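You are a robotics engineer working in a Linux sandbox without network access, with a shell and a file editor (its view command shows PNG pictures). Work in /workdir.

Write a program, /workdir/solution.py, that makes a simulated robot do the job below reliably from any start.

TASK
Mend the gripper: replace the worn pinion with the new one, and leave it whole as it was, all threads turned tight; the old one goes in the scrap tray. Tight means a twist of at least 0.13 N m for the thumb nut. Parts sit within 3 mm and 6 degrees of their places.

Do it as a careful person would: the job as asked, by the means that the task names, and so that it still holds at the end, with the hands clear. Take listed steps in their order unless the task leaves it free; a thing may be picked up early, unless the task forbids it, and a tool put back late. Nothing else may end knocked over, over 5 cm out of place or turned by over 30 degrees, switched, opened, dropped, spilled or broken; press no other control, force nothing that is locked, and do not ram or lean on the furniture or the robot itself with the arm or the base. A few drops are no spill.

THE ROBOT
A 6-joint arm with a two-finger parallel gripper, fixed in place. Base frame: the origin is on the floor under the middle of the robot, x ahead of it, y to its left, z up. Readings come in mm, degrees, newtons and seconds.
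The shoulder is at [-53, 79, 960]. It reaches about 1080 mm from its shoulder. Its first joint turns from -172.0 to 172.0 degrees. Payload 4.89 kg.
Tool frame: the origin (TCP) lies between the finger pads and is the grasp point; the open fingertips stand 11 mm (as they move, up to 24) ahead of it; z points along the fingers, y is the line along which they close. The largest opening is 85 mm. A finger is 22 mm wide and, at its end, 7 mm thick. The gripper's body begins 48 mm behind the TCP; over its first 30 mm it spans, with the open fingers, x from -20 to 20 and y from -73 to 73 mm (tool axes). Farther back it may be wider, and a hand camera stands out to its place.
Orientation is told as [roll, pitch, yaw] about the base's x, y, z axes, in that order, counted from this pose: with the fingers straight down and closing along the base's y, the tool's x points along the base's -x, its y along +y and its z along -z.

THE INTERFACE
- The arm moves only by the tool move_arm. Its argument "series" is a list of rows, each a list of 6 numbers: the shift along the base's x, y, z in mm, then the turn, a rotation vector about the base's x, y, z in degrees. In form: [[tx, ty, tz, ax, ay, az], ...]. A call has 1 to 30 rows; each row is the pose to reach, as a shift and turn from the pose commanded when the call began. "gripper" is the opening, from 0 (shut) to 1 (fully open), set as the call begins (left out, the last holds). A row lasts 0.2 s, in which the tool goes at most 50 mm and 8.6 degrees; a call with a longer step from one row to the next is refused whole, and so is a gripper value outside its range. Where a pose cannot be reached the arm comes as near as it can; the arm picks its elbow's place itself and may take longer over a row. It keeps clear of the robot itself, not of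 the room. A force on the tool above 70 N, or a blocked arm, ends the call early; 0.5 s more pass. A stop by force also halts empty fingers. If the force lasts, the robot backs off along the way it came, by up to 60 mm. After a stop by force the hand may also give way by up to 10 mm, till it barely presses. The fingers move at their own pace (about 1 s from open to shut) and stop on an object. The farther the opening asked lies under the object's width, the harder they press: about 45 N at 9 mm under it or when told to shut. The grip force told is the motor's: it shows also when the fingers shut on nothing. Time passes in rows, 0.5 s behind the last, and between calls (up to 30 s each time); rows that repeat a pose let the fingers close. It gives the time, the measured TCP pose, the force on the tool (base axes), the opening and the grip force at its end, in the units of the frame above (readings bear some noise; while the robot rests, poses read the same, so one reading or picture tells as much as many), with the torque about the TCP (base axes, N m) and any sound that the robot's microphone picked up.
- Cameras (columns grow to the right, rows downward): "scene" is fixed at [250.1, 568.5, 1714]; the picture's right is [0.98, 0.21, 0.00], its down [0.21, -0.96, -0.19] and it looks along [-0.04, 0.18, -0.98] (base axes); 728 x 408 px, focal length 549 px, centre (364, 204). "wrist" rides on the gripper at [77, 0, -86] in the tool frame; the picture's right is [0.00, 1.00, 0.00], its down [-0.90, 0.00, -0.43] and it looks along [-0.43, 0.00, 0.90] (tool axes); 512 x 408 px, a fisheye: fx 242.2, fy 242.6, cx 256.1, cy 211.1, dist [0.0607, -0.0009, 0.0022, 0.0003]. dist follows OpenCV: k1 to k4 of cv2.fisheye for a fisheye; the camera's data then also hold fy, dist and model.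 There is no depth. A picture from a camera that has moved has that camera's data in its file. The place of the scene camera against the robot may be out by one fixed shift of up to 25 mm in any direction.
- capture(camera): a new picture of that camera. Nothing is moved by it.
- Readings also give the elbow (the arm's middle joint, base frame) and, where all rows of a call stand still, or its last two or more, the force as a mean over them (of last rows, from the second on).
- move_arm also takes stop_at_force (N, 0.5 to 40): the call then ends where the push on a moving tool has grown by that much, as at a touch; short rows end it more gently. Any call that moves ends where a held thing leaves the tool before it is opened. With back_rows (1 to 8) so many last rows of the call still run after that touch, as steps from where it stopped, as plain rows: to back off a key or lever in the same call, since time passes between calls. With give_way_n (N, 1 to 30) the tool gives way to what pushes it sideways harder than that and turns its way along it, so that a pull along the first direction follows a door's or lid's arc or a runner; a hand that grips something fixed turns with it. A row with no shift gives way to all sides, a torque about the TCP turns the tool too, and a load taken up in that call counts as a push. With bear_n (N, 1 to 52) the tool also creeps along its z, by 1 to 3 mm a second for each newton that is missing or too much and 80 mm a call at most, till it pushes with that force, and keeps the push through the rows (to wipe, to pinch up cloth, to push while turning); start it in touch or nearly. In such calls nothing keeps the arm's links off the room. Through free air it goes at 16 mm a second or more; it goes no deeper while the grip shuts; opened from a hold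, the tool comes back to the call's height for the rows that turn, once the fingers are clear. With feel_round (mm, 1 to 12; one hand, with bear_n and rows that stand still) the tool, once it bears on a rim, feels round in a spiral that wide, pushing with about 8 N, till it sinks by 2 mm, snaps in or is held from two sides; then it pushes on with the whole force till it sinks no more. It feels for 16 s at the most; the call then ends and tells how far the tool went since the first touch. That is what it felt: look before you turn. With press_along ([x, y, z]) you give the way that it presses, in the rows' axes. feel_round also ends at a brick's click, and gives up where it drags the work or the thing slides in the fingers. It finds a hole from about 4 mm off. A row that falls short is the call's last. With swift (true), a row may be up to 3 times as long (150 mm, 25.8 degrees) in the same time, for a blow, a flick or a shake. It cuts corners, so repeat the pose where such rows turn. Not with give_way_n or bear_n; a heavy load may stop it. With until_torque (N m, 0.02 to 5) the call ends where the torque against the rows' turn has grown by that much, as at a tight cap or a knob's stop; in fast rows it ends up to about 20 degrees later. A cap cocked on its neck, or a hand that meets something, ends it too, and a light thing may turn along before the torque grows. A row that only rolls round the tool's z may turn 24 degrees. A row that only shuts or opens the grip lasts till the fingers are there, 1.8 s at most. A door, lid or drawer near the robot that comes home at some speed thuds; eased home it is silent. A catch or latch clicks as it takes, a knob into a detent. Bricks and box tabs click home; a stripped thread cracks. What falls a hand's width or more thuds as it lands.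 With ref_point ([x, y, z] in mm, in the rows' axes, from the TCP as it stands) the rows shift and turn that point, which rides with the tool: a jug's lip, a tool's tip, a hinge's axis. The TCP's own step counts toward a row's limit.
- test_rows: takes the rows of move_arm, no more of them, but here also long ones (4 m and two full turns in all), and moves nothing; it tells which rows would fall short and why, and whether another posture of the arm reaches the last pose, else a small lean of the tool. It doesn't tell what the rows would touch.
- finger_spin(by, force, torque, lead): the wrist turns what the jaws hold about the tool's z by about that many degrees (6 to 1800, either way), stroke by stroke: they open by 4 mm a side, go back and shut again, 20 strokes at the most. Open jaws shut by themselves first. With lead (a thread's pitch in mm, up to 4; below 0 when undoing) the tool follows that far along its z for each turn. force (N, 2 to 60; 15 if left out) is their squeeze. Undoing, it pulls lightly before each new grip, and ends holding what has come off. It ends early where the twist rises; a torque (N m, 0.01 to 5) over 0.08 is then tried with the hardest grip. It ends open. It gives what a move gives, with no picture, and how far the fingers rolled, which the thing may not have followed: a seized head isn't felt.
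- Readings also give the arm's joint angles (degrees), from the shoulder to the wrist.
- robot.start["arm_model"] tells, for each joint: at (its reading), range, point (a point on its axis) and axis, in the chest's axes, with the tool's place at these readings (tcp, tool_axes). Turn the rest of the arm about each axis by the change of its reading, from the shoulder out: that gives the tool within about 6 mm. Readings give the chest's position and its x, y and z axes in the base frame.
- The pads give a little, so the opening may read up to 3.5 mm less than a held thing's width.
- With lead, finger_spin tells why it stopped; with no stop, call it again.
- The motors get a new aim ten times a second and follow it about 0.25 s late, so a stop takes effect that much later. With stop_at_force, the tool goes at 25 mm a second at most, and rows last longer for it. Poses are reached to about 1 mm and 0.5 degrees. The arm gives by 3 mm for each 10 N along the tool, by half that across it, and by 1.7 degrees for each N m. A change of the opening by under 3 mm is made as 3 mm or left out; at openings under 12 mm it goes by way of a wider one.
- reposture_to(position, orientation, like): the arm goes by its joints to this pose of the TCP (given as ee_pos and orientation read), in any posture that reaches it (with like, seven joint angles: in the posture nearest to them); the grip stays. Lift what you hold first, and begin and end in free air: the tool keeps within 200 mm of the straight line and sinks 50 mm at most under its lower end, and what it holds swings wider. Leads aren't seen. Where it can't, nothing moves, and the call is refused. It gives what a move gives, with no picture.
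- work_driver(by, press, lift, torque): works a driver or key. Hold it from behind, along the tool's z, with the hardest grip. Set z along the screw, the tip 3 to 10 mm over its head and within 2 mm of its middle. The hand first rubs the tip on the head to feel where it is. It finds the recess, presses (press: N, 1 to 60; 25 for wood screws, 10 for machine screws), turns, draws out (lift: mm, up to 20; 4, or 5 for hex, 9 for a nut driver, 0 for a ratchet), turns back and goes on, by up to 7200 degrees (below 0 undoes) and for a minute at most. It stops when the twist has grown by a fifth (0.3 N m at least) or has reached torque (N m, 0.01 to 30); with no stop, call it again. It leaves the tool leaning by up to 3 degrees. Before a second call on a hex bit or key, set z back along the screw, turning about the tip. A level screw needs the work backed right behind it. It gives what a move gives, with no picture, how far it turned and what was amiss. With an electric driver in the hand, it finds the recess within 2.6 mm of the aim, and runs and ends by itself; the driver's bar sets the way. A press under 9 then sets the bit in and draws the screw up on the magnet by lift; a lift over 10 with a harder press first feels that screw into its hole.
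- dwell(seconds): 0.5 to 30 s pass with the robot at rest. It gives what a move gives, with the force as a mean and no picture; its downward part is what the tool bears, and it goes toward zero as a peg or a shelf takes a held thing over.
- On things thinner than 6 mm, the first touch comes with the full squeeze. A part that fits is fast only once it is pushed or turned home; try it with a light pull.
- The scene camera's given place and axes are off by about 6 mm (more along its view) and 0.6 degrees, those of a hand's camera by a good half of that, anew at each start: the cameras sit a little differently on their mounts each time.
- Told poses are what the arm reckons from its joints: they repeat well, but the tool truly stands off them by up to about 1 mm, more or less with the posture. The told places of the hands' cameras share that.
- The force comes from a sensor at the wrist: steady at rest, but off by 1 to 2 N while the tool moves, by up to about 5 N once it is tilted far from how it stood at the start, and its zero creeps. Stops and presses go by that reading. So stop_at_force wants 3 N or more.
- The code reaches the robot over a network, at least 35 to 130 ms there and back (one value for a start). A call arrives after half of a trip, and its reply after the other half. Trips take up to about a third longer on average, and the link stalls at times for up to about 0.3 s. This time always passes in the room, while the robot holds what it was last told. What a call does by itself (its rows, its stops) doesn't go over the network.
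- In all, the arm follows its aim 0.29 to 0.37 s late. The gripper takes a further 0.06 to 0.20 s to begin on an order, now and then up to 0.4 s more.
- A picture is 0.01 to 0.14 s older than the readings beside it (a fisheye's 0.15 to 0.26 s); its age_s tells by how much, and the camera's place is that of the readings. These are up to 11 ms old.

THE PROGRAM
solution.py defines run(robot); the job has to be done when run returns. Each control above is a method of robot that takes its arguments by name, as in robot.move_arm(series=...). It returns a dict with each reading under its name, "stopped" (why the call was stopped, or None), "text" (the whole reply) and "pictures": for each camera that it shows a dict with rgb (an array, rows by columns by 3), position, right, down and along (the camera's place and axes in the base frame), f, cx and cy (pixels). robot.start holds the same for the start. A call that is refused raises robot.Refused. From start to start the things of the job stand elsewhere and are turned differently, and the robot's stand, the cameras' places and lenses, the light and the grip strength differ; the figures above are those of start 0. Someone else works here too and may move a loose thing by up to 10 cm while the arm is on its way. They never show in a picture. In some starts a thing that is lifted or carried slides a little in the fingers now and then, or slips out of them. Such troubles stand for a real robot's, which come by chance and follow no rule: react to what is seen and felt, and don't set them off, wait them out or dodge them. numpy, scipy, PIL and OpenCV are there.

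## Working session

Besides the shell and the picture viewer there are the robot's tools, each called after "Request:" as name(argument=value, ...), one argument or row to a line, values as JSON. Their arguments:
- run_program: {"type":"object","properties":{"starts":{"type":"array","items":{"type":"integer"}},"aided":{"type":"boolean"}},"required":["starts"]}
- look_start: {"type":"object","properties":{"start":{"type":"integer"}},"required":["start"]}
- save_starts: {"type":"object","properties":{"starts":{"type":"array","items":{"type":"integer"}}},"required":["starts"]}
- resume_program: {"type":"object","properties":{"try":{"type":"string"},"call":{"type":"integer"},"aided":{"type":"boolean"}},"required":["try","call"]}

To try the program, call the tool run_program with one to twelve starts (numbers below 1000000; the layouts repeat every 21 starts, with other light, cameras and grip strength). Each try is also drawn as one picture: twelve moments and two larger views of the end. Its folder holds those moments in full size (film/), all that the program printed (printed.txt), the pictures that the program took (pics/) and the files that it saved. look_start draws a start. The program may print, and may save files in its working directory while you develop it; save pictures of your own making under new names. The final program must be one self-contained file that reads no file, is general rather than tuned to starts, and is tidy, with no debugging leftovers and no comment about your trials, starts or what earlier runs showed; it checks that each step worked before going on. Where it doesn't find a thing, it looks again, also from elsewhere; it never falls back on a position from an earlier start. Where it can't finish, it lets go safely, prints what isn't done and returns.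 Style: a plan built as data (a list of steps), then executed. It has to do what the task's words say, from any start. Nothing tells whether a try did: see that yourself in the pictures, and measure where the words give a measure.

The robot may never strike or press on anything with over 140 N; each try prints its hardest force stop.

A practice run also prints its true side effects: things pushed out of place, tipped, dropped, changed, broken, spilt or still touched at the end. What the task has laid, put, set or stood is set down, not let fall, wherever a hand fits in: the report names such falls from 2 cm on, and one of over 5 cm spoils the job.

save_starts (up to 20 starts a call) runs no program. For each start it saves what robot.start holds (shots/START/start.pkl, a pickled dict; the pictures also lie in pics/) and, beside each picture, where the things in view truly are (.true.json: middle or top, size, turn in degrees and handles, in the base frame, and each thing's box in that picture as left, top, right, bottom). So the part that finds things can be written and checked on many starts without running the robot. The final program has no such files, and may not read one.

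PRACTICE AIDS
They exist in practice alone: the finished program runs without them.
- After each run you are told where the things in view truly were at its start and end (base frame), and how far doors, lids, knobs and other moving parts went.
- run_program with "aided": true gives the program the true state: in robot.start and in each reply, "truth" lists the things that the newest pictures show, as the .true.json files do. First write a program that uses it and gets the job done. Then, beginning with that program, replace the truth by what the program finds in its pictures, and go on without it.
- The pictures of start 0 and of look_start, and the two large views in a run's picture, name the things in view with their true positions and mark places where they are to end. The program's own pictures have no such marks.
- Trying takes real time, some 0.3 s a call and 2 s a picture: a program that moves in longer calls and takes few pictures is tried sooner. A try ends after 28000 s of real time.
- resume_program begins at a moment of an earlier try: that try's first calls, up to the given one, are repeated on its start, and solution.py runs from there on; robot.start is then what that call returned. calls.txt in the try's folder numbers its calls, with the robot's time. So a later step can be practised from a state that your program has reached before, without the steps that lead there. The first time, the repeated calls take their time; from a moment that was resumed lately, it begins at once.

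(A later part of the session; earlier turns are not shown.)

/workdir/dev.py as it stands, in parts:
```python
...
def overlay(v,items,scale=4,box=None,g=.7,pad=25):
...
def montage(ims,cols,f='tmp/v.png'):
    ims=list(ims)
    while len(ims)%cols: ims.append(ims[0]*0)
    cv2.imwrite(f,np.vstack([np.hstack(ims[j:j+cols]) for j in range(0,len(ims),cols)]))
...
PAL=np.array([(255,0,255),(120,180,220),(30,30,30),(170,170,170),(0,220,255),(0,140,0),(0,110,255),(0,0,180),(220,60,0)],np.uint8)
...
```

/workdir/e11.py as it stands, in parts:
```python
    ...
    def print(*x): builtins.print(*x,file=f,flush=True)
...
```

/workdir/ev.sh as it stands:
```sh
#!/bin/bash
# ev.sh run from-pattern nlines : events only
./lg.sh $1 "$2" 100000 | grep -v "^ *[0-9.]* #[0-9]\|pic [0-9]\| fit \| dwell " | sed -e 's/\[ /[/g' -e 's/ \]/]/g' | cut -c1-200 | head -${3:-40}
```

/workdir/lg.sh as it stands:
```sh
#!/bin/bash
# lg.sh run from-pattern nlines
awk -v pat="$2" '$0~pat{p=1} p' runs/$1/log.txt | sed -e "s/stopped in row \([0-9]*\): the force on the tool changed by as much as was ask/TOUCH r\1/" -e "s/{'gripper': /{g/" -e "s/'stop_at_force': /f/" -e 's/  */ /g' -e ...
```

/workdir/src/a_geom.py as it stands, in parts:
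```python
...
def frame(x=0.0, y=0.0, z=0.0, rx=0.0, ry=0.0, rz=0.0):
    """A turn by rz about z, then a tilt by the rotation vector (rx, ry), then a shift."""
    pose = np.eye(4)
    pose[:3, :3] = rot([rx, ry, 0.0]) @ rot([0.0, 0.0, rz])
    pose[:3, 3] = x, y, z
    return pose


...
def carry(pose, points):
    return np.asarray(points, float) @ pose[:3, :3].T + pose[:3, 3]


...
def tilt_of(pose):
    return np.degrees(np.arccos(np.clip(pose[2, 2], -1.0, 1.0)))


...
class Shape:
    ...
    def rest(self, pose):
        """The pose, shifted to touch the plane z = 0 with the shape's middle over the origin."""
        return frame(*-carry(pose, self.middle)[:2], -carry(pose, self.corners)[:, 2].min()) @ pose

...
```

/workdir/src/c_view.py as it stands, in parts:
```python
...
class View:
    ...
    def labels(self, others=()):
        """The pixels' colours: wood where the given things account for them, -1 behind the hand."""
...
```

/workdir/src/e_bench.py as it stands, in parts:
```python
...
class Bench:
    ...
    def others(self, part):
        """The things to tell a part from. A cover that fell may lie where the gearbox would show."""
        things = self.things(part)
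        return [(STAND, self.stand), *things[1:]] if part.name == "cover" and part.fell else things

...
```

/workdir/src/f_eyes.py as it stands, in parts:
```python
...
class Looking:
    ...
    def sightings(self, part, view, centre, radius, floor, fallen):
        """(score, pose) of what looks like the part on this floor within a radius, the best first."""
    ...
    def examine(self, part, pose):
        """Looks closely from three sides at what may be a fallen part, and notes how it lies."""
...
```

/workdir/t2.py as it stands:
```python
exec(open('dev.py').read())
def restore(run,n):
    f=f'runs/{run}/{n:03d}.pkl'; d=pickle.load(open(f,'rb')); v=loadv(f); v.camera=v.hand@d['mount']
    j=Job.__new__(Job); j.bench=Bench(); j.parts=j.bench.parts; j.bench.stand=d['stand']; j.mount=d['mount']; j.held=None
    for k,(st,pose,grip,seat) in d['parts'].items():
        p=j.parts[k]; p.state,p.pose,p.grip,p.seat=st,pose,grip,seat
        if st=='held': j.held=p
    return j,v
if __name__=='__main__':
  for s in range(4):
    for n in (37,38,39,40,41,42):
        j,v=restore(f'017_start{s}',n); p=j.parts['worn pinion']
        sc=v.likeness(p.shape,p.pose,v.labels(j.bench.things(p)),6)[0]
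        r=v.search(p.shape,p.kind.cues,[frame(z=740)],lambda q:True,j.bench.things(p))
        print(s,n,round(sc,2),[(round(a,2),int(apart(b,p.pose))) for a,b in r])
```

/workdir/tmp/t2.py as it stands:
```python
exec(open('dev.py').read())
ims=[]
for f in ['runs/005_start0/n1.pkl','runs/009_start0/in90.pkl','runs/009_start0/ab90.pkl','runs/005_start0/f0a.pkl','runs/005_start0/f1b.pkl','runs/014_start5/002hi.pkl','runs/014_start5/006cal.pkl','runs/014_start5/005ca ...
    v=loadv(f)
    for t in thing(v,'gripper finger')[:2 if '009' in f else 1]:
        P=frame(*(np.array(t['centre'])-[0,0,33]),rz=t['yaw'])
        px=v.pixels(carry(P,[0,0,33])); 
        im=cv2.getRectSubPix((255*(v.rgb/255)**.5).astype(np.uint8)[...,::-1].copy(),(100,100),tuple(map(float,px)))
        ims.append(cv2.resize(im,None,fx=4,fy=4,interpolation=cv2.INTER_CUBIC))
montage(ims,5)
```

```bash
cd /workdir && ./lg.sh 023_start4 "198.7.*find.*right" 72 | grep -v " fit \|pic 0"
```

```text
 198.7 > find right finger loose [ 736.65 617.62 751.89 -80.93 -43.75 -151.61] err [ 0.09 0.16 -0.27] dyaw 0.4 true [720. 646. 751.] y-152.0 t93 est t92
 214.4 #108 n30 {g42} [733.8 624.8 928.9] [22.1 19.3 -13.7] F [-1.0 0.1 0.3] Mz -0.01 w 42.0 
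 217.2 #109 n10 {} [736.2 618.9 832.9] [-0.1 35.8 -61.6] F [-0.7 -0.2 -0.1] Mz 0.0 w 42.0 
 218.4 > still_there True right finger loose [ 736.65 617.62 751.89 -80.93 -43.75 -151.61] err [ 0.09 0.16 -0.27] dyaw 0.4 true [720. 646. 751.] y-152.0 t93 est t92
 219.8 #112 n1 {} [736.2 618.9 833.1] [0.0 35.7 -61.6] F [-0.58 0.22 0.14] Mz 0.01 w 42.0 
 221.5 #113 n1 {g34} [736.7 618.8 812.6] [-2.6 34.4 -62.5] F [12.0 10.2 24.1] Mz 0.41 w 33.6 
 222.5 #114 n1 {} [739.5 621.6 810.2] [-0.5 34.9 -61.7] F [12.9 13.9 37.2] Mz 0.43 w 34.0 
 223.5 #115 n1 {} [742.4 622.6 809.0] [1.6 34.7 -61.0] F [13.5 15.8 45.1] Mz 0.36 w 34.4 
 226.2 #116 n10 {f7} [747.8 609.5 756.6] [-2.4 2.9 -49.3] F [111.8 115.1 -5.3] Mz 1.74 w 36.4 TOUCH r3e
 228.9 #117 n1 {g0} [753.0 594.6 765.6] [-3.9 -9.7 -47.5] F [109.42 106.55 18.68] Mz -0.37 w 0.0 stops so far: 1 the hardest at 242 N | stopped in row 1: the force on the tool passed its lim
 228.9 !! seize right finger Setback('the jaws shut to 0 mm not to about 21 mm')
 233.2 #118 n1 {g30} [786.5 533.6 778.8] [13.4 -19.9 -102.6] F [116.06 121.47 71.74] Mz -11.68 w 21.2 stops so far: 2 the hardest at 242 N | stopped in row 1: the arm was blocked (hand on so
 234.4 #119 n3 {} [773.7 515.7 773.3] [9.1 -13.1 -129.0] F [92.5 71.2 -18.7] Mz -1.48 w 24.8 stops so far: 3 the hardest at 242 N | stopped in row 1: the force on the tool passed its limit a
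 240.2 #120 n1 {g35} [775.7 514.5 773.6] [9.9 -13.7 -128.0] F [85.88 50.85 -18.27] Mz -3.09 w 30.4 stops so far: 3 the hardest at 242 N
 241.5 #121 n3 {} [775.2 513.5 776.6] [11.8 -13.3 -130.3] F [12.5 6.2 -5.8] Mz -0.49 w 35.6 stops so far: 4 the hardest at 242 N | stopped in row 3: the force on the tool passed its limit at
 243.6 #122 n1 {g46} [776.3 513.5 779.2] [12.0 -13.1 -130.3] F [3.5 -1.19 0.74] Mz -0.06 w 47.2 stops so far: 4 the hardest at 242 N
 245.0 #123 n3 {} [777.5 518.1 820.0] [12.4 -11.5 -129.7] F [11.0 7.6 -6.9] Mz -0.31 w 45.6 stops so far: 4 the hardest at 242 N
 246.6 #124 n3 {} [774.9 515.0 912.1] [13.3 -9.1 -128.8] F [0.7 -1.5 0.2] Mz -0.02 w 46.0 stops so far: 4 the hardest at 242 N
 248.0 #125 n5 {g60} [774.8 515.0 912.2] [13.3 -9.1 -128.7] F [0.8 -1.2 -0.6] Mz -0.02 w 60.0 out of reach approached as far as the arm can: row 2 (row 2: joint 3 | stops so far: 4 the harde
 248.0 !! find right finger Setback('the arm was stopped on its way')
 249.4 #126 n1 {g70} [774.8 515.0 912.2] [13.3 -9.1 -128.7] F [0.61 -1.17 -0.26] Mz -0.01 w 70.0 stops so far: 4 the hardest at 242 N
 250.8 #127 n3 {} [775.6 515.3 956.8] [14.1 -6.5 -128.5] F [0.4 -0.7 -0.8] Mz -0.02 w 70.0 stops so far: 4 the hardest at 242 N
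 253.2 #128 n6 {g60} [704.9 574.8 909.4] [-1.1 -2.2 -127.2] F [0.6 -0.7 0.2] Mz 0.02 w 60.0 stops so far: 4 the hardest at 242 N
 265.7 #131 n26 {g60} [727.4 648.4 879.5] [-2.0 -7.7 45.6] F [0.2 -0.4 1.0] Mz 0.03 w 60.0 stops so far: 4 the hardest at 242 N
 268.3 #134 n2 {} [727.0 648.4 928.3] [-2.4 -9.5 45.6] F [0.3 -1.1 0.6] Mz 0.02 w 60.0 stops so far: 4 the hardest at 242 N
 272.6 #135 n19 {g60} [725.3 647.1 927.5] [6.8 -0.7 -64.2] F [0.5 -0.1 1.0] Mz 0.01 w 60.0 out of reach approached as far as the arm can: row 17 (row 17: joint | stops so far: 4 the hardest 
 272.6 !! examine right finger Setback('the arm was stopped on its way')
 272.6 !! find right finger Setback('the arm was stopped on its way')
 274.0 #136 n1 {g70} [725.3 647.1 927.6] [6.8 -0.8 -64.2] F [0.42 -0.04 1.03] Mz 0.01 w 70.0 stops so far: 4 the hardest at 242 N
 275.4 #137 n3 {} [726.0 646.7 972.3] [10.4 0.0 -64.2] F [-0.2 -0.5 0.3] Mz 0.02 w 70.0 stops so far: 4 the hardest at 242 N
 277.7 #138 n6 {g60} [761.2 567.3 910.9] [0.9 -0.1 -64.1] F [0.7 -0.2 0.3] Mz 0.04 w 60.0 stops so far: 4 the hardest at 242 N
 286.4 #141 n17 {g60} [723.5 648.7 877.2] [-0.7 -5.0 45.4] F [0.2 -0.1 -0.1] Mz 0.02 w 60.0 stops so far: 4 the hardest at 242 N
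 289.1 #144 n2 {} [723.5 649.2 928.6] [-1.3 -7.2 45.4] F [-0.1 0.2 0.3] Mz 0.0 w 60.0 stops so far: 4 the hardest at 242 N
 293.7 #145 n19 {g60} [723.3 649.2 929.1] [7.0 2.5 -74.6] F [0.3 -0.3 1.2] Mz 0.02 w 60.0 stops so far: 4 the hardest at 242 N
 302.2 #148 n30 {g60} [723.4 649.3 931.1] [-7.9 1.4 136.1] F [0.6 0.2 0.7] Mz 0.01 w 60.0 stops so far: 4 the hardest at 242 N
 304.0 #149 n5 {} [723.3 649.4 929.6] [-6.1 4.7 164.9] F [0.5 0.0 0.5] Mz 0.03 w 60.0 stops so far: 4 the hardest at 242 N
 305.1 merit 1.69 tilt 92
 305.1 > examine True right finger loose [ 747.66 629.72 751.89 -55.95 -73.03 -127.45] err [-0.13 -0.01 -0.27] dyaw 0.5 true [721. 649. 751.] y-128.0 t93 est t92
 305.1 > find right finger loose [ 747.66 629.72 751.89 -55.95 -73.03 -127.45] err [-0.13 -0.01 -0.27] dyaw 0.5 true [721. 649. 751.] y-128.0 t93 est t92
 313.4 #152 n1 {} [723.1 649.2 940.6] [-6.6 5.5 164.8] F [0.1 -0.3 0.2] Mz 0.0 w 60.0 stops so far: 4 the hardest at 242 N
 320.8 #153 n30 {g85} [719.8 645.7 940.5] [20.0 -0.8 -37.0] F [-0.3 0.6 1.0] Mz -0.01 w 85.2 stops so far: 4 the hardest at 242 N
 324.8 #154 n16 {} [717.7 643.9 827.7] [-0.2 26.1 -127.3] F [-0.2 0.2 1.7] Mz 0.0 w 85.2 stops so far: 4 the hardest at 242 N
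 325.9 dwell [718.3 644.1 827.4] [-0.2 26.1 -127.3] [-0.5 -0.2 1.9] [-0.05 0.03 0.0]
 325.9 > still_there True right finger loose [ 747.66 629.72 751.89 -55.95 -73.03 -127.45] err [-0.13 -0.01 -0.27] dyaw 0.5 true [721. 649. 751.] y-128.0 t93 est t92
 327.3 #157 n1 {} [718.3 644.1 827.4] [-0.2 26.1 -127.3] F [-0.53 0.16 1.61] Mz 0.0 w 85.2 stops so far: 4 the hardest at 242 N
 329.0 #158 n1 {g80} [718.6 644.2 800.1] [-0.1 25.7 -127.2] F [0.4 1.2 3.5] Mz 0.02 w 80.0 stops so far: 4 the hardest at 242 N
 330.0 #159 n1 {} [717.9 644.5 799.4] [-0.2 25.4 -127.1] F [2.7 1.6 4.4] Mz 0.16 w 80.0 stops so far: 4 the hardest at 242 N
 331.0 #160 n1 {} [717.1 644.8 799.1] [0.3 25.6 -126.9] F [3.5 2.2 3.9] Mz 0.22 w 80.0 stops so far: 4 the hardest at 242 N
 332.4 #161 n10 {f7} [716.6 646.1 795.0] [0.4 25.1 -126.8] F [2.8 3.4 0.5] Mz 0.08 w 80.0 stops so far: 4 the hardest at 242 N | TOUCH r4e
 332.4 !! seize right finger Setback('the hand met something on its way down')
 334.1 #162 n1 {g85} [716.5 646.4 795.1] [0.4 25.0 -126.7] F [0.35 0.11 1.21] Mz 0.06 w 85.2 stops so far: 4 the hardest at 242 N
 335.5 #163 n3 {} [716.9 644.3 841.1] [0.6 26.1 -127.1] F [0.0 0.7 1.0] Mz -0.03 w 85.2 stops so far: 4 the hardest at 242 N
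 336.9 #164 n2 {} [716.7 644.4 911.2] [0.6 26.1 -127.1] F [-0.1 0.0 1.1] Mz 0.01 w 85.2 stops so far: 4 the hardest at 242 N
 339.5 #165 n6 {g60} [714.7 584.0 910.7] [0.3 1.3 -127.3] F [0.4 0.5 -0.3] Mz 0.01 w 60.0 stops so far: 4 the hardest at 242 N
 350.6 #168 n26 {g60} [724.1 646.2 876.9] [-0.5 -3.8 44.6] F [0.7 0.1 0.8] Mz 0.03 w 60.0 stops so far: 4 the hardest at 242 N
 353.3 #171 n2 {} [724.1 646.5 929.8] [-0.8 -6.1 44.6] F [0.0 0.1 -0.2] Mz 0.01 w 60.0 stops so far: 4 the hardest at 242 N
 358.0 #172 n19 {g60} [724.3 646.0 930.0] [7.3 4.0 -74.8] F [-0.1 0.4 0.7] Mz 0.0 w 60.0 stops so far: 4 the hardest at 242 N
 366.3 #175 n30 {g60} [723.8 646.6 931.1] [-7.5 2.7 135.5] F [0.3 0.3 0.8] Mz 0.0 w 60.0 stops so far: 4 the hardest at 242 N
 368.1 #176 n5 {} [723.9 646.5 929.9] [-5.6 6.0 164.6] F [0.2 -0.4 0.7] Mz 0.02 w 60.0 stops so far: 4 the hardest at 242 N
 369.3 merit 1.69 tilt 92
```

```bash
cd /workdir && ./lg.sh 023_start10 "118.7.*seize.*left" 85 | grep -v " fit \|pic 0"
```

```text
 118.7 > seize left finger held [ 12.09 -0.35 -26.46 -0. -62.53 -0. ] err [ 0.46 -0.19 0.71] dyaw 179.5 true [ 14. 727. 748.] y-142.0 t107 est t107
 120.9 #67 n30 {} [16.5 727.7 887.8] [-4.6 -42.8 41.5] F [1.8 -0.8 1.4] Mz 0.18 w 0.0 stopped in row 5: the held thing left the tool; the commanded pose is 
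 122.2 #68 n1 {g30} [16.6 727.7 887.7] [-4.6 -42.8 41.5] F [1.88 -0.77 1.35] Mz 0.17 w 29.9 
 123.5 #69 n3 {} [16.4 727.6 932.9] [-4.6 -42.8 41.5] F [2.2 -0.9 1.7] Mz 0.2 w 29.9 
 126.5 #70 n8 {g60} [81.2 778.6 911.0] [0.1 0.1 39.9] F [0.4 0.4 0.5] Mz 0.02 w 60.0 
 131.8 #73 n9 {g60} [50.6 774.1 891.7] [0.1 0.0 90.2] F [0.8 0.4 0.3] Mz 0.01 w 60.0 
 135.4 #76 n8 {g60} [51.0 774.0 876.6] [0.0 0.0 -29.8] F [0.2 0.3 0.6] Mz 0.02 w 60.0 
 137.6 #79 n1 {} [50.9 773.7 891.4] [0.0 0.0 -29.7] F [0.5 0.2 0.0] Mz -0.01 w 60.0 
 140.9 #80 n13 {g60} [51.1 774.1 877.4] [0.1 -0.1 -179.7] F [0.4 0.1 0.5] Mz 0.01 w 60.0 
 141.9 merit 1.69 tilt 107
 141.9 > examine True left finger loose [ 77.43 790.23 757.27 58.11 -89.84 32.9 ] err [-0.32 -0.07 0.58] dyaw 179.9 true [ 51. 773. 748.] y-147.0 t107 est t107
 141.9 > find left finger loose [ 77.43 790.23 757.27 58.11 -89.84 32.9 ] err [-0.32 -0.07 0.58] dyaw 179.9 true [ 51. 773. 748.] y-147.0 t107 est t107
 149.4 #83 n1 {} [51.0 774.2 894.1] [0.1 -0.1 -179.8] F [0.3 0.0 -0.3] Mz 0.01 w 60.0 
 156.8 #84 n29 {g42} [50.8 768.8 863.7] [-2.8 -46.6 33.1] F [-2.6 -33.6 64.5] Mz -0.57 w 48.5 
 157.9 dwell [49.1 770.4 864.2] [-2.5 -46.7 33.1] [-7.5 -23.3 61.3] [-1.04 -1.1 -0.54]
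 157.9 > still_there True left finger loose [ 77.43 790.23 757.27 58.11 -89.84 32.9 ] err [-0.32 -0.07 0.58] dyaw 179.9 true [ 51. 773. 748.] y-147.0 t107 est t107
 157.9 > spot True new pinion loose [ 1.39 818.34 740.42 0. 0. 6.08] err [-0.61 -0.66 0.92] dyaw -2.5 true [ 2. 819. 751.] y60.0 t0 est t0
 159.2 #87 n1 {} [49.1 770.5 864.2] [-2.4 -46.7 33.0] F [-7.18 -23.62 61.55] Mz -0.5 w 47.6 
 160.1 #88 n1 {g34} [49.0 768.7 864.7] [-4.8 -47.4 33.6] F [0.0 -5.5 4.6] Mz 0.14 w 40.8 stops so far: 1 the hardest at 100 N | stopped in row 1: the force on the tool passed its limit at 10
 160.1 !! seize left finger Setback('the arm was stopped on its way')
 161.6 #89 n1 {g51} [48.5 770.1 864.0] [-4.1 -47.2 33.2] F [2.3 -1.06 2.23] Mz 0.22 w 50.8 stops so far: 1 the hardest at 100 N
 162.9 #90 n3 {} [49.6 771.5 907.2] [-2.8 -46.8 33.2] F [1.9 -1.1 2.1] Mz 0.21 w 50.8 stops so far: 1 the hardest at 100 N
 165.7 #91 n9 {g60} [124.9 821.5 908.4] [1.5 0.6 31.0] F [0.1 0.1 0.6] Mz 0.0 w 60.0 stops so far: 1 the hardest at 100 N
 173.4 #94 n10 {g60} [56.0 779.6 889.4] [1.6 0.5 89.9] F [0.1 -0.1 0.9] Mz 0.0 w 60.0 stops so far: 1 the hardest at 100 N
 177.0 #97 n8 {g60} [55.7 779.6 873.9] [1.5 0.6 -30.4] F [0.2 0.1 0.5] Mz 0.02 w 60.0 stops so far: 1 the hardest at 100 N
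 179.1 #100 n1 {} [56.1 779.6 889.5] [1.6 0.6 -30.3] F [0.5 0.3 0.0] Mz 0.0 w 60.0 stops so far: 1 the hardest at 100 N
 182.4 #101 n13 {g60} [55.9 779.9 874.5] [1.5 0.4 179.6] F [0.4 0.2 0.9] Mz 0.02 w 60.0 stops so far: 1 the hardest at 100 N
 183.6 merit 1.67 tilt 107
 183.6 > examine True left finger loose [ 77.37 790.14 757.27 58.13 -89.83 32.91] err [-0.37 -0.17 0.58] dyaw 179.9 true [ 51. 773. 748.] y-147.0 t107 est t107
 183.6 > find left finger loose [ 77.37 790.14 757.27 58.13 -89.83 32.91] err [-0.37 -0.17 0.58] dyaw 179.9 true [ 51. 773. 748.] y-147.0 t107 est t107
 189.2 #104 n1 {} [56.1 779.6 894.0] [1.5 0.4 179.5] F [0.2 0.1 0.2] Mz 0.0 w 60.0 stops so far: 1 the hardest at 100 N
 193.0 #105 n13 {g42} [58.6 778.5 872.3] [3.2 39.1 -146.7] F [1.2 -1.3 3.9] Mz 0.17 w 48.5 stops so far: 2 the hardest at 100 N | stopped in row 13: the force on the tool passed its limit at
 193.9 #106 n1 {g58} [60.1 778.0 872.2] [2.7 38.8 -147.2] F [1.02 -1.12 2.58] Mz 0.17 w 58.8 stops so far: 2 the hardest at 100 N
 195.2 #107 n3 {} [60.4 778.1 917.0] [2.6 38.8 -147.2] F [2.0 -0.9 1.6] Mz 0.14 w 58.8 stops so far: 2 the hardest at 100 N
 197.8 #108 n5 {g42} [62.5 774.3 870.0] [1.8 38.5 -147.2] F [0.4 -2.5 4.2] Mz 0.14 w 44.9 stops so far: 3 the hardest at 100 N | stopped in row 5: the force on the tool passed its limit at 7
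 198.9 #109 n1 {g55} [61.6 773.8 872.0] [1.4 38.4 -147.3] F [0.12 -1.23 2.77] Mz 0.16 w 55.9 stops so far: 3 the hardest at 100 N
 200.2 #110 n3 {} [62.2 774.1 916.4] [1.3 38.3 -147.3] F [1.8 -0.7 1.4] Mz 0.14 w 54.7 stops so far: 3 the hardest at 100 N
 202.6 #111 n5 {g42} [59.9 774.1 869.6] [1.3 37.9 -146.8] F [-1.0 -1.6 2.6] Mz 0.12 w 44.4 stops so far: 4 the hardest at 100 N | stopped in row 5: the force on the tool passed its limit at 
 203.5 #112 n1 {g54} [60.4 773.9 871.8] [1.4 37.9 -146.7] F [-0.11 -0.29 2.39] Mz 0.14 w 55.9 stops so far: 4 the hardest at 100 N
 204.8 #113 n3 {} [60.5 773.7 915.9] [1.4 37.9 -146.6] F [1.9 -1.0 1.6] Mz 0.17 w 54.4 stops so far: 4 the hardest at 100 N
 207.0 #114 n5 {g42} [56.5 772.1 873.3] [2.2 38.0 -146.7] F [-4.9 -7.6 4.5] Mz 0.02 w 44.9 stops so far: 5 the hardest at 100 N | stopped in row 5: the force on the tool passed its limit at 
 209.0 #115 n1 {g55} [57.3 773.9 873.6] [2.0 38.0 -146.9] F [1.6 -0.94 1.94] Mz 0.14 w 54.7 stops so far: 5 the hardest at 100 N
 210.3 #116 n3 {} [60.6 775.2 917.4] [1.5 38.4 -146.7] F [1.6 -1.1 1.4] Mz 0.16 w 54.7 stops so far: 5 the hardest at 100 N
 212.4 #117 n5 {g42} [64.1 778.8 874.5] [0.9 38.4 -147.1] F [1.4 -0.3 1.7] Mz 0.13 w 48.5 stops so far: 6 the hardest at 100 N | stopped in row 5: the force on the tool passed its limit at 8
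 213.6 #118 n1 {g58} [63.8 778.5 876.0] [0.3 38.3 -147.4] F [1.37 -1.12 2.37] Mz 0.19 w 58.8 stops so far: 6 the hardest at 100 N
 214.9 #119 n3 {} [63.8 778.5 920.7] [0.3 38.3 -147.4] F [1.8 -1.1 1.4] Mz 0.17 w 58.8 stops so far: 6 the hardest at 100 N
 217.1 #120 n5 {g42} [59.6 774.8 870.5] [1.9 38.6 -146.9] F [-1.7 -4.4 4.0] Mz 0.07 w 52.0 stops so far: 7 the hardest at 100 N | stopped in row 5: the force on the tool passed its limit at 
 217.1 !! perform None GiveUp('there were too many setbacks')
 218.2 #121 n1 {g62} [60.1 774.6 871.4] [1.3 38.1 -146.8] F [1.06 -0.53 1.62] Mz 0.17 w 62.4 stops so far: 7 the hardest at 100 N
 219.5 #122 n3 {} [59.8 774.7 916.7] [1.3 38.1 -146.8] F [1.7 -1.0 1.8] Mz 0.17 w 62.4 stops so far: 7 the hardest at 100 N
```

```bash
cd /workdir && for s in 5 9 12; do echo "=== $s"; ./ev.sh 023_start$s "INJECTED DROP" 200 | tail -9; done; echo; ./lg.sh 023_start6 "STEP.*unscrew.*left" 400 | grep -v " fit \|pic 0" | grep -B14 -A14 -m1 "!!"
```

```text
=== 5
 412.6 > examine False cover lost [241.86 692.57 912.76 0. -0.03 0.] err [-4.15 22.57 169.11] dyaw -20.0 true [246. 670. 764.] y20.0 t139 est t0
 448.2 merit 0.95 tilt 0
 448.2 > examine False cover lost [241.86 692.57 912.76 0. -0.03 0.] err [-4.15 22.57 169.11] dyaw -20.0 true [246. 670. 764.] y20.0 t139 est t0
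 494.2 > examine False cover lost [241.86 692.57 912.76 0. -0.03 0.] err [-4.15 22.57 169.11] dyaw -20.0 true [246. 670. 764.] y20.0 t139 est t0
 542.0 merit 0.60 tilt 90
 542.0 > examine False cover lost [241.86 692.57 912.76 0. -0.03 0.] err [-4.15 22.57 169.11] dyaw -20.0 true [246. 670. 764.] y20.0 t139 est t0
 596.1 > examine False cover lost [241.86 692.57 912.76 0. -0.03 0.] err [-4.15 22.57 169.11] dyaw -20.0 true [246. 670. 764.] y20.0 t139 est t0
 621.9 !! find cover GiveUp('the cover was not found')
 621.9 !! perform None GiveUp('the cover was not found')
=== 9
 375.6 > examine False right finger lost [120.36 715.15 915.45 0. 0.16 179.9] err [-109.55 -6.85 66.45] dyaw -0.1 true [229. 722. 882.] y180.0 t17 est t0
 400.2 > examine False right finger lost [120.36 715.15 915.45 0. 0.16 179.9] err [-109.55 -6.85 66.45] dyaw -0.1 true [229. 722. 882.] y180.0 t17 est t0
 423.4 > examine False right finger lost [120.36 715.15 915.45 0. 0.16 179.9] err [-109.55 -6.85 66.45] dyaw -0.1 true [229. 722. 882.] y180.0 t17 est t0
 457.5 > examine False right finger lost [120.36 715.15 915.45 0. 0.16 179.9] err [-115.55 -9.85 67.45] dyaw -0.1 true [235. 725. 881.] y180.0 t10 est t0
 475.3 > examine False right finger lost [120.36 715.15 915.45 0. 0.16 179.9] err [-115.55 -9.85 67.45] dyaw -0.1 true [235. 725. 881.] y180.0 t10 est t0
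 509.4 > examine False right finger lost [120.36 715.15 915.45 0. 0.16 179.9] err [-115.55 -9.85 67.45] dyaw -0.1 true [235. 725. 881.] y180.0 t10 est t0
 531.4 > examine False right finger lost [120.36 715.15 915.45 0. 0.16 179.9] err [-112.55 -4.85 70.45] dyaw -0.1 true [232. 720. 878.] y180.0 t0 est t0
 531.4 !! find right finger GiveUp('the right finger was not found')
 531.4 !! perform None GiveUp('the right finger was not found')
=== 12
 170.0 > examine False right finger lost [320.52 609.92 914.8 0.3 0.06 -179.8] err [110.55 -66.26 196.81] dyaw -25.8 true [209. 676. 751.] y-154.0 t86 est t0
 201.2 merit 0.73 tilt 87
 201.2 > examine False right finger lost [320.52 609.92 914.8 0.3 0.06 -179.8] err [110.55 -66.26 196.81] dyaw -25.8 true [209. 676. 751.] y-154.0 t86 est t0
 229.7 > examine False right finger lost [320.52 609.92 914.8 0.3 0.06 -179.8] err [110.55 -66.26 196.81] dyaw -25.8 true [209. 676. 751.] y-154.0 t86 est t0
 283.3 merit 0.83 tilt 87
 283.3 > examine False right finger lost [320.52 609.92 914.8 0.3 0.06 -179.8] err [110.55 -66.26 196.81] dyaw -25.8 true [209. 676. 751.] y-154.0 t86 est t0
 316.9 > examine False right finger lost [320.52 609.92 914.8 0.3 0.06 -179.8] err [110.55 -66.26 196.81] dyaw -25.8 true [209. 676. 751.] y-154.0 t86 est t0
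 316.9 !! find right finger GiveUp('the right finger was not found')
 316.9 !! perform None GiveUp('the right finger was not found')

 414.4 #256 n19 {g60} [189.6 718.7 939.3] [0.1 0.0 89.8] F [-0.6 0.3 -0.1] Mz -0.01 w 60.1 stops so far: 3 the hardest at 70 N
 418.0 #259 n8 {g60} [189.6 718.7 939.4] [0.0 -0.1 -30.1] F [-0.4 0.5 0.4] Mz -0.01 w 60.1 stops so far: 3 the hardest at 70 N
 422.9 #262 n14 {g60} [189.8 719.1 938.9] [-0.2 0.1 -149.8] F [-0.3 0.4 0.1] Mz -0.01 w 60.1 stops so far: 3 the hardest at 70 N
 424.0 merit 1.59 tilt 0
 424.0 > examine True left nut loose [182.33 720.16 847.76 0. 0. 2.86] err [ 0.33 0.16 -0.74] dyaw -0.1 true [182. 720. 856.] y58.0 t0 est t0
 424.0 > find left nut loose [182.33 720.16 847.76 0. 0. 2.86] err [ 0.33 0.16 -0.74] dyaw -0.1 true [182. 720. 856.] y58.0 t0 est t0
 428.6 #265 n3 {g42} [181.9 720.0 939.2] [-0.2 0.1 -147.1] F [0.0 0.5 0.1] Mz -0.01 w 42.0 stops so far: 3 the hardest at 70 N
 429.7 > still_there True left nut loose [182.33 720.16 847.76 0. 0. 2.86] err [ 0.33 0.16 -0.74] dyaw -0.1 true [182. 720. 856.] y58.0 t0 est t0
 431.1 #268 n1 {} [182.0 720.0 939.2] [-0.2 0.1 -147.1] F [-0.05 0.44 0.07] Mz -0.01 w 42.0 stops so far: 3 the hardest at 70 N
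 432.6 #269 n1 {g34} [181.9 720.0 898.8] [-0.2 0.1 -147.1] F [-0.2 0.2 0.7] Mz 0.0 w 34.0 stops so far: 3 the hardest at 70 N
 434.7 #270 n7 {f7} [182.1 720.3 873.7] [-0.2 0.1 -147.1] F [-0.7 0.2 0.5] Mz -0.01 w 34.0 stops so far: 3 the hardest at 70 N
 436.0 #271 n1 {g0} [182.3 720.0 873.7] [-0.1 0.1 -147.1] F [0.19 -0.49 0.57] Mz 0.0 w 20.4 stops so far: 3 the hardest at 70 N
 437.1 > seize left nut held [ 0.27 0.07 -25.94 0. -0.15 150. ] err [ 0.13 -0.15 -0.74] dyaw -0.1 true [182. 720. 856.] y56.0 t0 est t0
 438.8 #274 n9 {} [109.4 722.0 904.6] [0.2 0.2 -147.2] F [-0.3 0.3 0.5] Mz -0.01 w 0.0 stops so far: 3 the hardest at 70 N | stopped in row 4: the held thing left the tool; the commanded pos
 438.8 !! perform None GiveUp('there were too many setbacks')
 440.3 #275 n1 {g30} [109.8 722.0 904.5] [0.1 0.1 -147.1] F [-0.16 0.26 0.42] Mz -0.01 w 30.0 stops so far: 3 the hardest at 70 N
 441.6 #276 n3 {} [109.7 721.6 949.5] [0.1 0.1 -147.1] F [-0.7 0.5 0.1] Mz -0.01 w 30.0 stops so far: 3 the hardest at 70 N
```

```bash
cd /workdir && for s in 0 1 2 3 4 5 6 7 8 9; do grep -H -B4 "left the tool" runs/018_start$s/log.txt | sed -e 's/  */ /g' -e 's/runs.018_//' -e 's/log.txt//' | cut -c1-150; done; ./ev.sh 023_start19 "INJECTED DROP" 200 | grep -B8 -A4 -m1 "hand met"
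```

```text
start5/- 354.9 pic 028
start5/- 354.9 fit [ 0.23 0.06 0.11 0. -0.03 0. ] agree 0.82
start5/- 354.9 > inspect cover held [ 0.29 0.06 -52.72 0. -0.13 0. ] err [ 0.19 -0.14 0.93] dyaw 0.1 true [210. 820. 835.] y0.0 t0
start5/- 357.8 #203 n10 {} [210.2, 820.2, 914.5] [0.0, 0.1, 0.0] F [0.5, 0.1, -1.3] Mz -0.01 w 25.9 
start5/: 360.8 #204 n9 {} [249.8, 659.9, 820.6] [-0.1, 0.1, 0.1] F [0.0, 0.3, 0.2] Mz 0.0 w 0.0 stopped in row 9: the held thing left the tool; the co
start6/- 214.5 #116 n1 {} [182.0, 719.8, 889.9] [-0.2, 0.2, -130.4] F [-0.3, 0.0, -0.1] Mz 0.0 w 20.4 
start6/- 215.6 pic 019
start6/- 215.6 fit [ 0.01 -0.03 -0.09 0. -0.24 0. ] agree 0.73
start6/- 215.6 > inspect left nut held [ 0.06 -0.03 -25.89 0.2 -0.44 90.14] err [ 0.05 0.03 -0.27] dyaw -0.3 true [182. 720. 872.] y72.0 t0
start6/: 218.4 #119 n10 {} [59.9, 559.9, 871.7] [-0.3, 0.5, -130.5] F [-0.4, -0.1, 0.9] Mz 0.01 w 0.0 heard: thud | stopped in row 8: the held thing l
start7/- 221.8 #117 n1 {} [82.1, 769.7, 890.5] [-0.2, 0.1, -121.8] F [-1.0, 0.6, -0.8] Mz -0.01 w 20.4 
start7/- 222.9 pic 019
start7/- 222.9 fit [-0. -0. 0.45 0. -0.11 0. ] agree 0.75
start7/- 222.9 > inspect left nut held [ -0.17 -0. -26.15 0.2 -0.31 81.79] err [ 0.15 -0.14 0.98] dyaw -0.0 true [ 82. 770. 871.] y35.0 t0
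start7/: 225.6 #120 n8 {} [-40.0, 669.5, 845.3] [-0.5, 0.4, -121.8] F [-0.2, -0.3, 0.7] Mz 0.01 w 0.0 heard: thud | stopped in row 7: the held thing l
start9/- 821.3 > seize right finger held [ -0.05 0. -28.68 0.2 -0.28 -180. ] err [0.6 0.2 0.32] dyaw -0.2 true [ 78. 560. 773.] y-179.0 t0
start9/- 822.4 pic 054
start9/- 822.4 fit [ 0.51 -0.18 0.04 0. -0.05 0. ] agree 0.83
start9/- 822.4 > inspect right finger held [ 0.46 -0.18 -28.63 0.2 -0.32 -180. ] err [1.08 0.02 0.36] dyaw -0.2 true [ 78. 560. 773.] y-179.0 t0
start9/: 823.9 #471 n14 {} [79.6, 559.5, 901.4] [-0.3, 0.0, 0.8] F [-0.1, -1.2, -1.3] Mz -0.02 w 0.0 stopped in row 4: the held thing left the tool; t
 346.7 ## INJECTED DROP right nut [261.5 843.0 904.9]
 369.6 merit 1.31 tilt 90
 369.6 > examine True right nut loose [331.58 824.03 754.34 88.81 14.6 -80.66] err [-0.21 -0.37 0.34] dyaw 0.3 true [333. 817. 754.] y8.0 t90 est t90
 369.6 > find right nut loose [331.58 824.03 754.34 88.81 14.6 -80.66] err [-0.21 -0.37 0.34] dyaw 0.3 true [333. 817. 754.] y8.0 t90 est t90
 377.9 > still_there True right nut loose [331.58 824.03 754.34 88.81 14.6 -80.66] err [-0.21 -0.37 0.34] dyaw 0.3 true [333. 817. 754.] y8.0 t90 est t90
 382.8 !! seize right nut Setback('the hand met something on its way down')
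 401.7 merit 0.96 tilt 90
 401.7 > examine True right nut loose [326.05 811.81 754.34 -10.4 89.4 6.64] err [0.5 -4.32 0.34] dyaw -0.4 true [333. 817. 754.] y8.0 t90 est t90
 401.7 > find right nut loose [326.05 811.81 754.34 -10.4 89.4 6.64] err [0.5 -4.32 0.34] dyaw -0.4 true [333. 817. 754.] y8.0 t90 est t90
 407.0 > still_there True right nut loose [326.05 811.81 754.34 -10.4 89.4 6.64] err [0.5 -4.32 0.34] dyaw -0.4 true [333. 817. 754.] y8.0 t90 est t90
```

```bash
cd /workdir && ./lg.sh 023_start6 "STEP.*unscrew.*left" 400 | grep -v " fit \|pic 0" | grep -B16 -A3 -m1 "left the tool\|passed its" | cut -c1-150; grep -h "heard" runs/0{18,21,23}_*/log.txt | grep -v thud | grep -o "heard[^|]*" | sort | uniq -c
```

```text
 182.0 #100 n1 {} [182.6 720.2 872.5] [-0.1 -0.1 -130.3] F [-0.6 -1.2 -0.1] Mz -0.03 w 20.4 
 183.3 #101 n1 {g31} [182.6 720.2 872.6] [-0.1 -0.1 -129.8] F [-0.06 -0.26 -0.26] Mz 0.0 w 31.5 
 184.2 #102 n1 {} [182.6 720.2 872.5] [-0.1 -0.1 -129.8] F [0.2 -0.1 -0.1] Mz 0.0 w 31.5 
 188.3 #103 n17 {} [182.5 720.6 872.9] [0.0 0.0 -90.3] F [0.0 0.4 0.5] Mz 0.01 w 31.5 
 189.6 #104 n1 {g0} [182.4 720.3 872.8] [0.0 0.0 -90.2] F [0.05 0.32 0.71] Mz 0.0 w 20.4 
 193.5 #105 n16 {} [182.6 720.4 873.8] [0.0 0.2 -130.2] F [0.4 0.4 0.5] Mz -0.03 w 20.4 
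 195.9 #107 n3 {} [182.6 720.4 873.8] [0.0 0.1 -130.2] F [0.1 0.5 -7.8] Mz 0.02 w 20.4 
 197.0 dwell [182.6 720.4 873.8] [0.0 0.1 -130.2] [0.0 -0.5 -8.7] [0.01 -0.01 0.02]
 197.8 #109 n1 {} [182.6 720.4 873.8] [0.0 0.1 -130.2] F [-0.5 -1.0 0.4] Mz 0.02 w 20.4 
 199.0 #110 n1 {g31} [182.6 720.5 873.9] [0.0 0.2 -130.2] F [-0.2 0.04 -0.01] Mz -0.01 w 31.5 
 199.9 #111 n1 {} [182.6 720.4 873.8] [0.0 0.1 -130.2] F [0.0 0.6 0.1] Mz 0.0 w 31.5 
 204.0 #112 n17 {} [182.2 720.5 872.9] [-0.1 -0.2 -90.1] F [0.0 0.4 0.1] Mz 0.0 w 31.5 
 205.2 #113 n1 {g0} [182.3 720.5 873.2] [-0.1 -0.2 -90.1] F [0.42 0.44 0.53] Mz 0.01 w 20.8 
 209.2 #114 n16 {} [182.0 720.4 873.9] [0.1 -0.1 -130.0] F [-0.1 0.5 0.5] Mz 0.01 w 20.4 
 211.5 #116 n3 {} [182.3 720.2 877.6] [0.1 -0.1 -130.2] F [0.1 0.5 -0.2] Mz -0.01 w 20.4 
 213.5 #118 n1 {} [182.2 720.6 874.1] [0.1 -0.1 -130.2] F [-0.4 0.2 -0.2] Mz 0.0 w 20.4 
 215.1 #119 n3 {} [182.3 720.3 889.5] [0.1 -0.1 -130.2] F [-0.2 0.4 -0.1] Mz 0.0 w 0.0 stopped in row 3: the held thing left the tool; the commanded p
 216.6 #120 n1 {g30} [182.2 720.3 889.4] [0.1 -0.1 -130.2] F [-0.29 0.41 0.14] Mz 0.0 w 30.0 
 217.9 #121 n3 {} [182.0 720.0 934.4] [0.1 -0.1 -130.2] F [-0.2 0.6 0.2] Mz 0.0 w 30.0 
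 219.9 #122 n4 {g60} [146.4 678.4 909.4] [0.1 -0.1 -130.2] F [-0.3 0.5 0.6] Mz 0.02 w 60.1 
     51 heard: pop
      1 heard: snap
     16 heard: snap 
```

```bash
cd /workdir && python3 - <<'E'
import cv2,glob,numpy as np
ims=[]
for s in (5,9,12,19):
    f=sorted(glob.glob(f'runs/023_start{s}/film/*.png'))[-1]; im=cv2.imread(f); print(im.shape); ims.append(cv2.resize(im,(800,int(800*im.shape[0]/im.shape[1]))))
cv2.imwrite('tmp/v.png',np.vstack([np.hstack(ims[:2]),np.hstack(ims[2:])]))
E
```

```text
(400, 640, 3)
(400, 640, 3)
(400, 640, 3)
(400, 640, 3)
```

View /workdir/tmp/v.png

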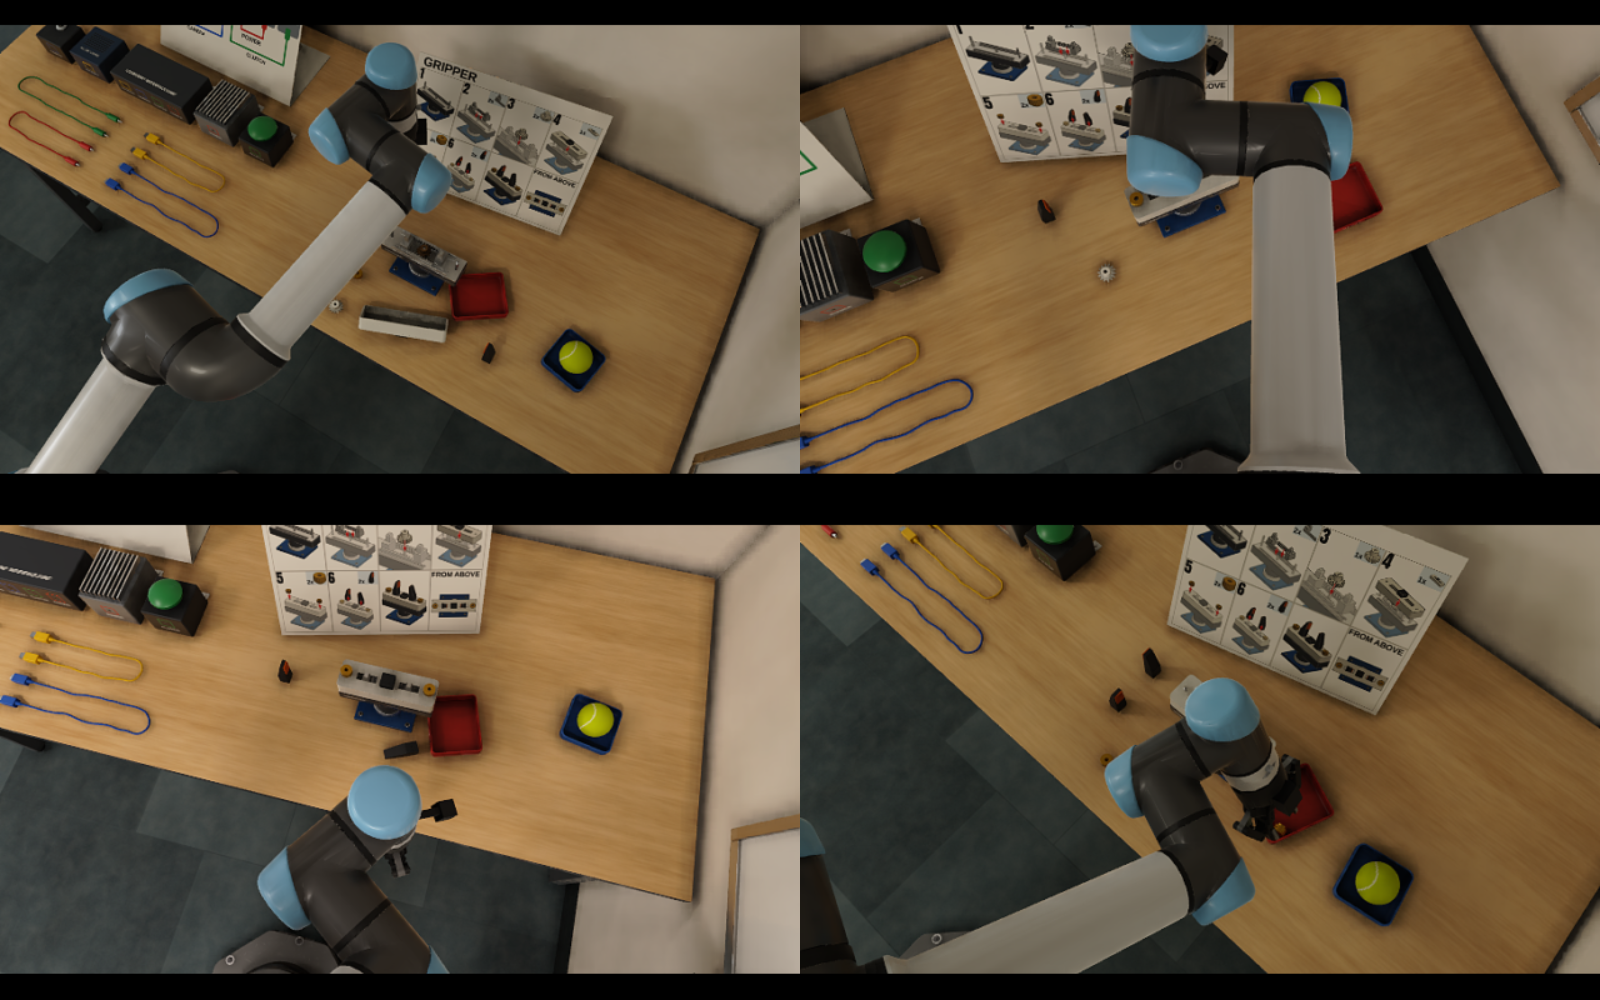

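```bash
cd /workdir && cat t7.py; grep -n "pic 0\|merit\|examine\|INJ" runs/023_start12/log.txt | sed -e 's/  */ /g' | cut -c1-60 | tail -42 | tr '\n' ';'
```

```text
exec(open('t2.py').read().split("if __name__")[0])
import sys
def test(run,ns,name):
    j,_=restore(run,ns[0]); vs=[restore(run,n)[1] for n in ns]; p=j.parts[name]
    tn='gripper finger' if 'finger' in name else 'thumb nut' if 'nut' in name else name
    print([(t['centre'],t['yaw'],t['tilt']) for t in vs[0].truth if t['name']==tn])
    for v in vs:
        t0=time.time(); r=j.sightings(p,v,p.pose[:3,3],260,j.bench.top,True)
        r2=j.sightings(p,v,j.bench.stand[:3,3],100,j.bench.top+95,True)
        print([(round(s,2),carry(q,p.shape.middle).round(),round(tilt_of(q))) for s,q in r[:3]],[round(s,2) for s,q in r2],'%.1f'%(time.time()-t0))
    it=iter(vs); j.look=lambda *a:next(it)
    r=j.sightings(p,vs[0],p.pose[:3,3],260,j.bench.top,True); t0=time.time()
    jd=j.judge
    def judge(*a): r=jd(*a); print('merit',r[0]); return r
    j.judge=judge
    print(j.examine(p,r[0][1]),carry(p.pose,p.shape.middle),unframe(p.pose),tilt_of(p.pose),'%.1f'%(time.time()-t0))
    return [overlay(v,[(p.shape,p.pose)],3,(130,130)) for v in vs]
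ims=test('018_start9',(55,56,57),'right finger')+test('018_start7',(44,45,46),'left nut')
montage(ims,3)
41: 70.5 pic 011;49: 79.0 pic 012;55: 87.7 pic 013;59: 95.0 pic 014;65: 99.8 ## INJECTED DROP right finger [320.9, 609.8, 913.3];71: 108.6 pic 015;73: 116.8 pic 016;75: 120.5 pic 017;77: 125.3 pic 018;78: 125.3 merit 0.61 tilt 87;79: 125.3 > examine False right finger lost [ 320.52 609.92 ;82: 141.7 pic 019;84: 147.2 pic 020;87: 155.1 pic 021;89: 161.6 pic 022;91: 165.2 pic 023;93: 170.0 pic 024;94: 170.0 merit 0.74 tilt 98;95: 170.0 > examine False right finger lost [ 320.52 609.92 ;98: 185.5 pic 025;101: 191.5 pic 026;104: 201.2 pic 027;105: 201.2 merit 0.73 tilt 87;106: 201.2 > examine False right finger lost [ 320.52 609.92;109: 215.0 pic 028;111: 221.2 pic 029;113: 224.8 pic 030;115: 229.7 pic 031;116: 229.7 > examine False right finger lost [ 320.52 609.92;119: 243.8 pic 032;121: 249.8 pic 033;124: 260.1 pic 034;126: 271.9 pic 035;129: 280.6 pic 036;131: 283.3 pic 037;132: 283.3 merit 0.83 tilt 87;133: 283.3 > examine False right finger lost [ 320.52 609.92;136: 300.2 pic 038;138: 308.5 pic 039;140: 312.0 pic 040;142: 316.9 pic 041;143: 316.9 > examine False right finger lost [ 320.52 609.92;
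```

```bash
cd /workdir && cat > t9.py <<'E'
exec(open('t2.py').read().split("if __name__")[0])
def test(run,ns,name,guess,box=150):
    j,_=restore(run,ns[0]); vs=[restore(run,n)[1] for n in ns]; p=j.parts[name]; p.fell=True
    tn='gripper finger' if 'finger' in name else 'thumb nut' if 'nut' in name else name
    print([(t['centre'],t['yaw'],t['tilt']) for t in vs[0].truth if t['name']==tn])
    for v in vs:
        r=j.sightings(p,v,np.array(guess),70,guess[2],True)
        print([(round(float(s),2),carry(q,p.shape.middle).round(),round(tilt_of(q))) for s,q in r[:3]])
    it=iter(vs); j.look=lambda *a:next(it); jd=j.judge; got=[]
    def judge(*a): r=jd(*a); print('merit',r[0],carry(r[1],p.shape.middle),tilt_of(r[1])); got.append(r[1]); return r
    j.judge=judge
    t0=time.time(); print(j.examine(p,frame(*guess)@p.shape.rest(frame(ry=90))),'%.1f s'%(time.time()-t0))
    pose=got[0] if got else frame(*guess)
    a=[overlay(v,[(p.shape,pose)],3,(box,box)) for v in vs]
    for v in vs:
        w=copy(v); w.rgb=PAL[np.maximum(v.labels(j.bench.others(p)),0)][...,::-1].astype(np.float32); a.append(overlay(w,[(p.shape,pose)],3,(box,box),g=1))
    return a
if __name__=='__main__':
    montage(test('023_start12',(16,17,18),'right finger',(209,676,740)),3)
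E
python3 t9.py
```

```text
[([-59.0, 775.0, 773.0], 0.0, 0), ([209.0, 676.0, 751.0], -154.0, 86)]
[(0.83, array([208., 676., 751.]), 87)]
[(0.47, array([210., 682., 751.]), 87), (0.39, array([208., 692., 773.]), 0)]
[(0.16, array([247., 697., 773.]), 0), (0.11, array([235., 694., 773.]), 0)]
merit 0.6111125845881488 [221.06 683.93 750.58] 87.0
False 9.1 s
```

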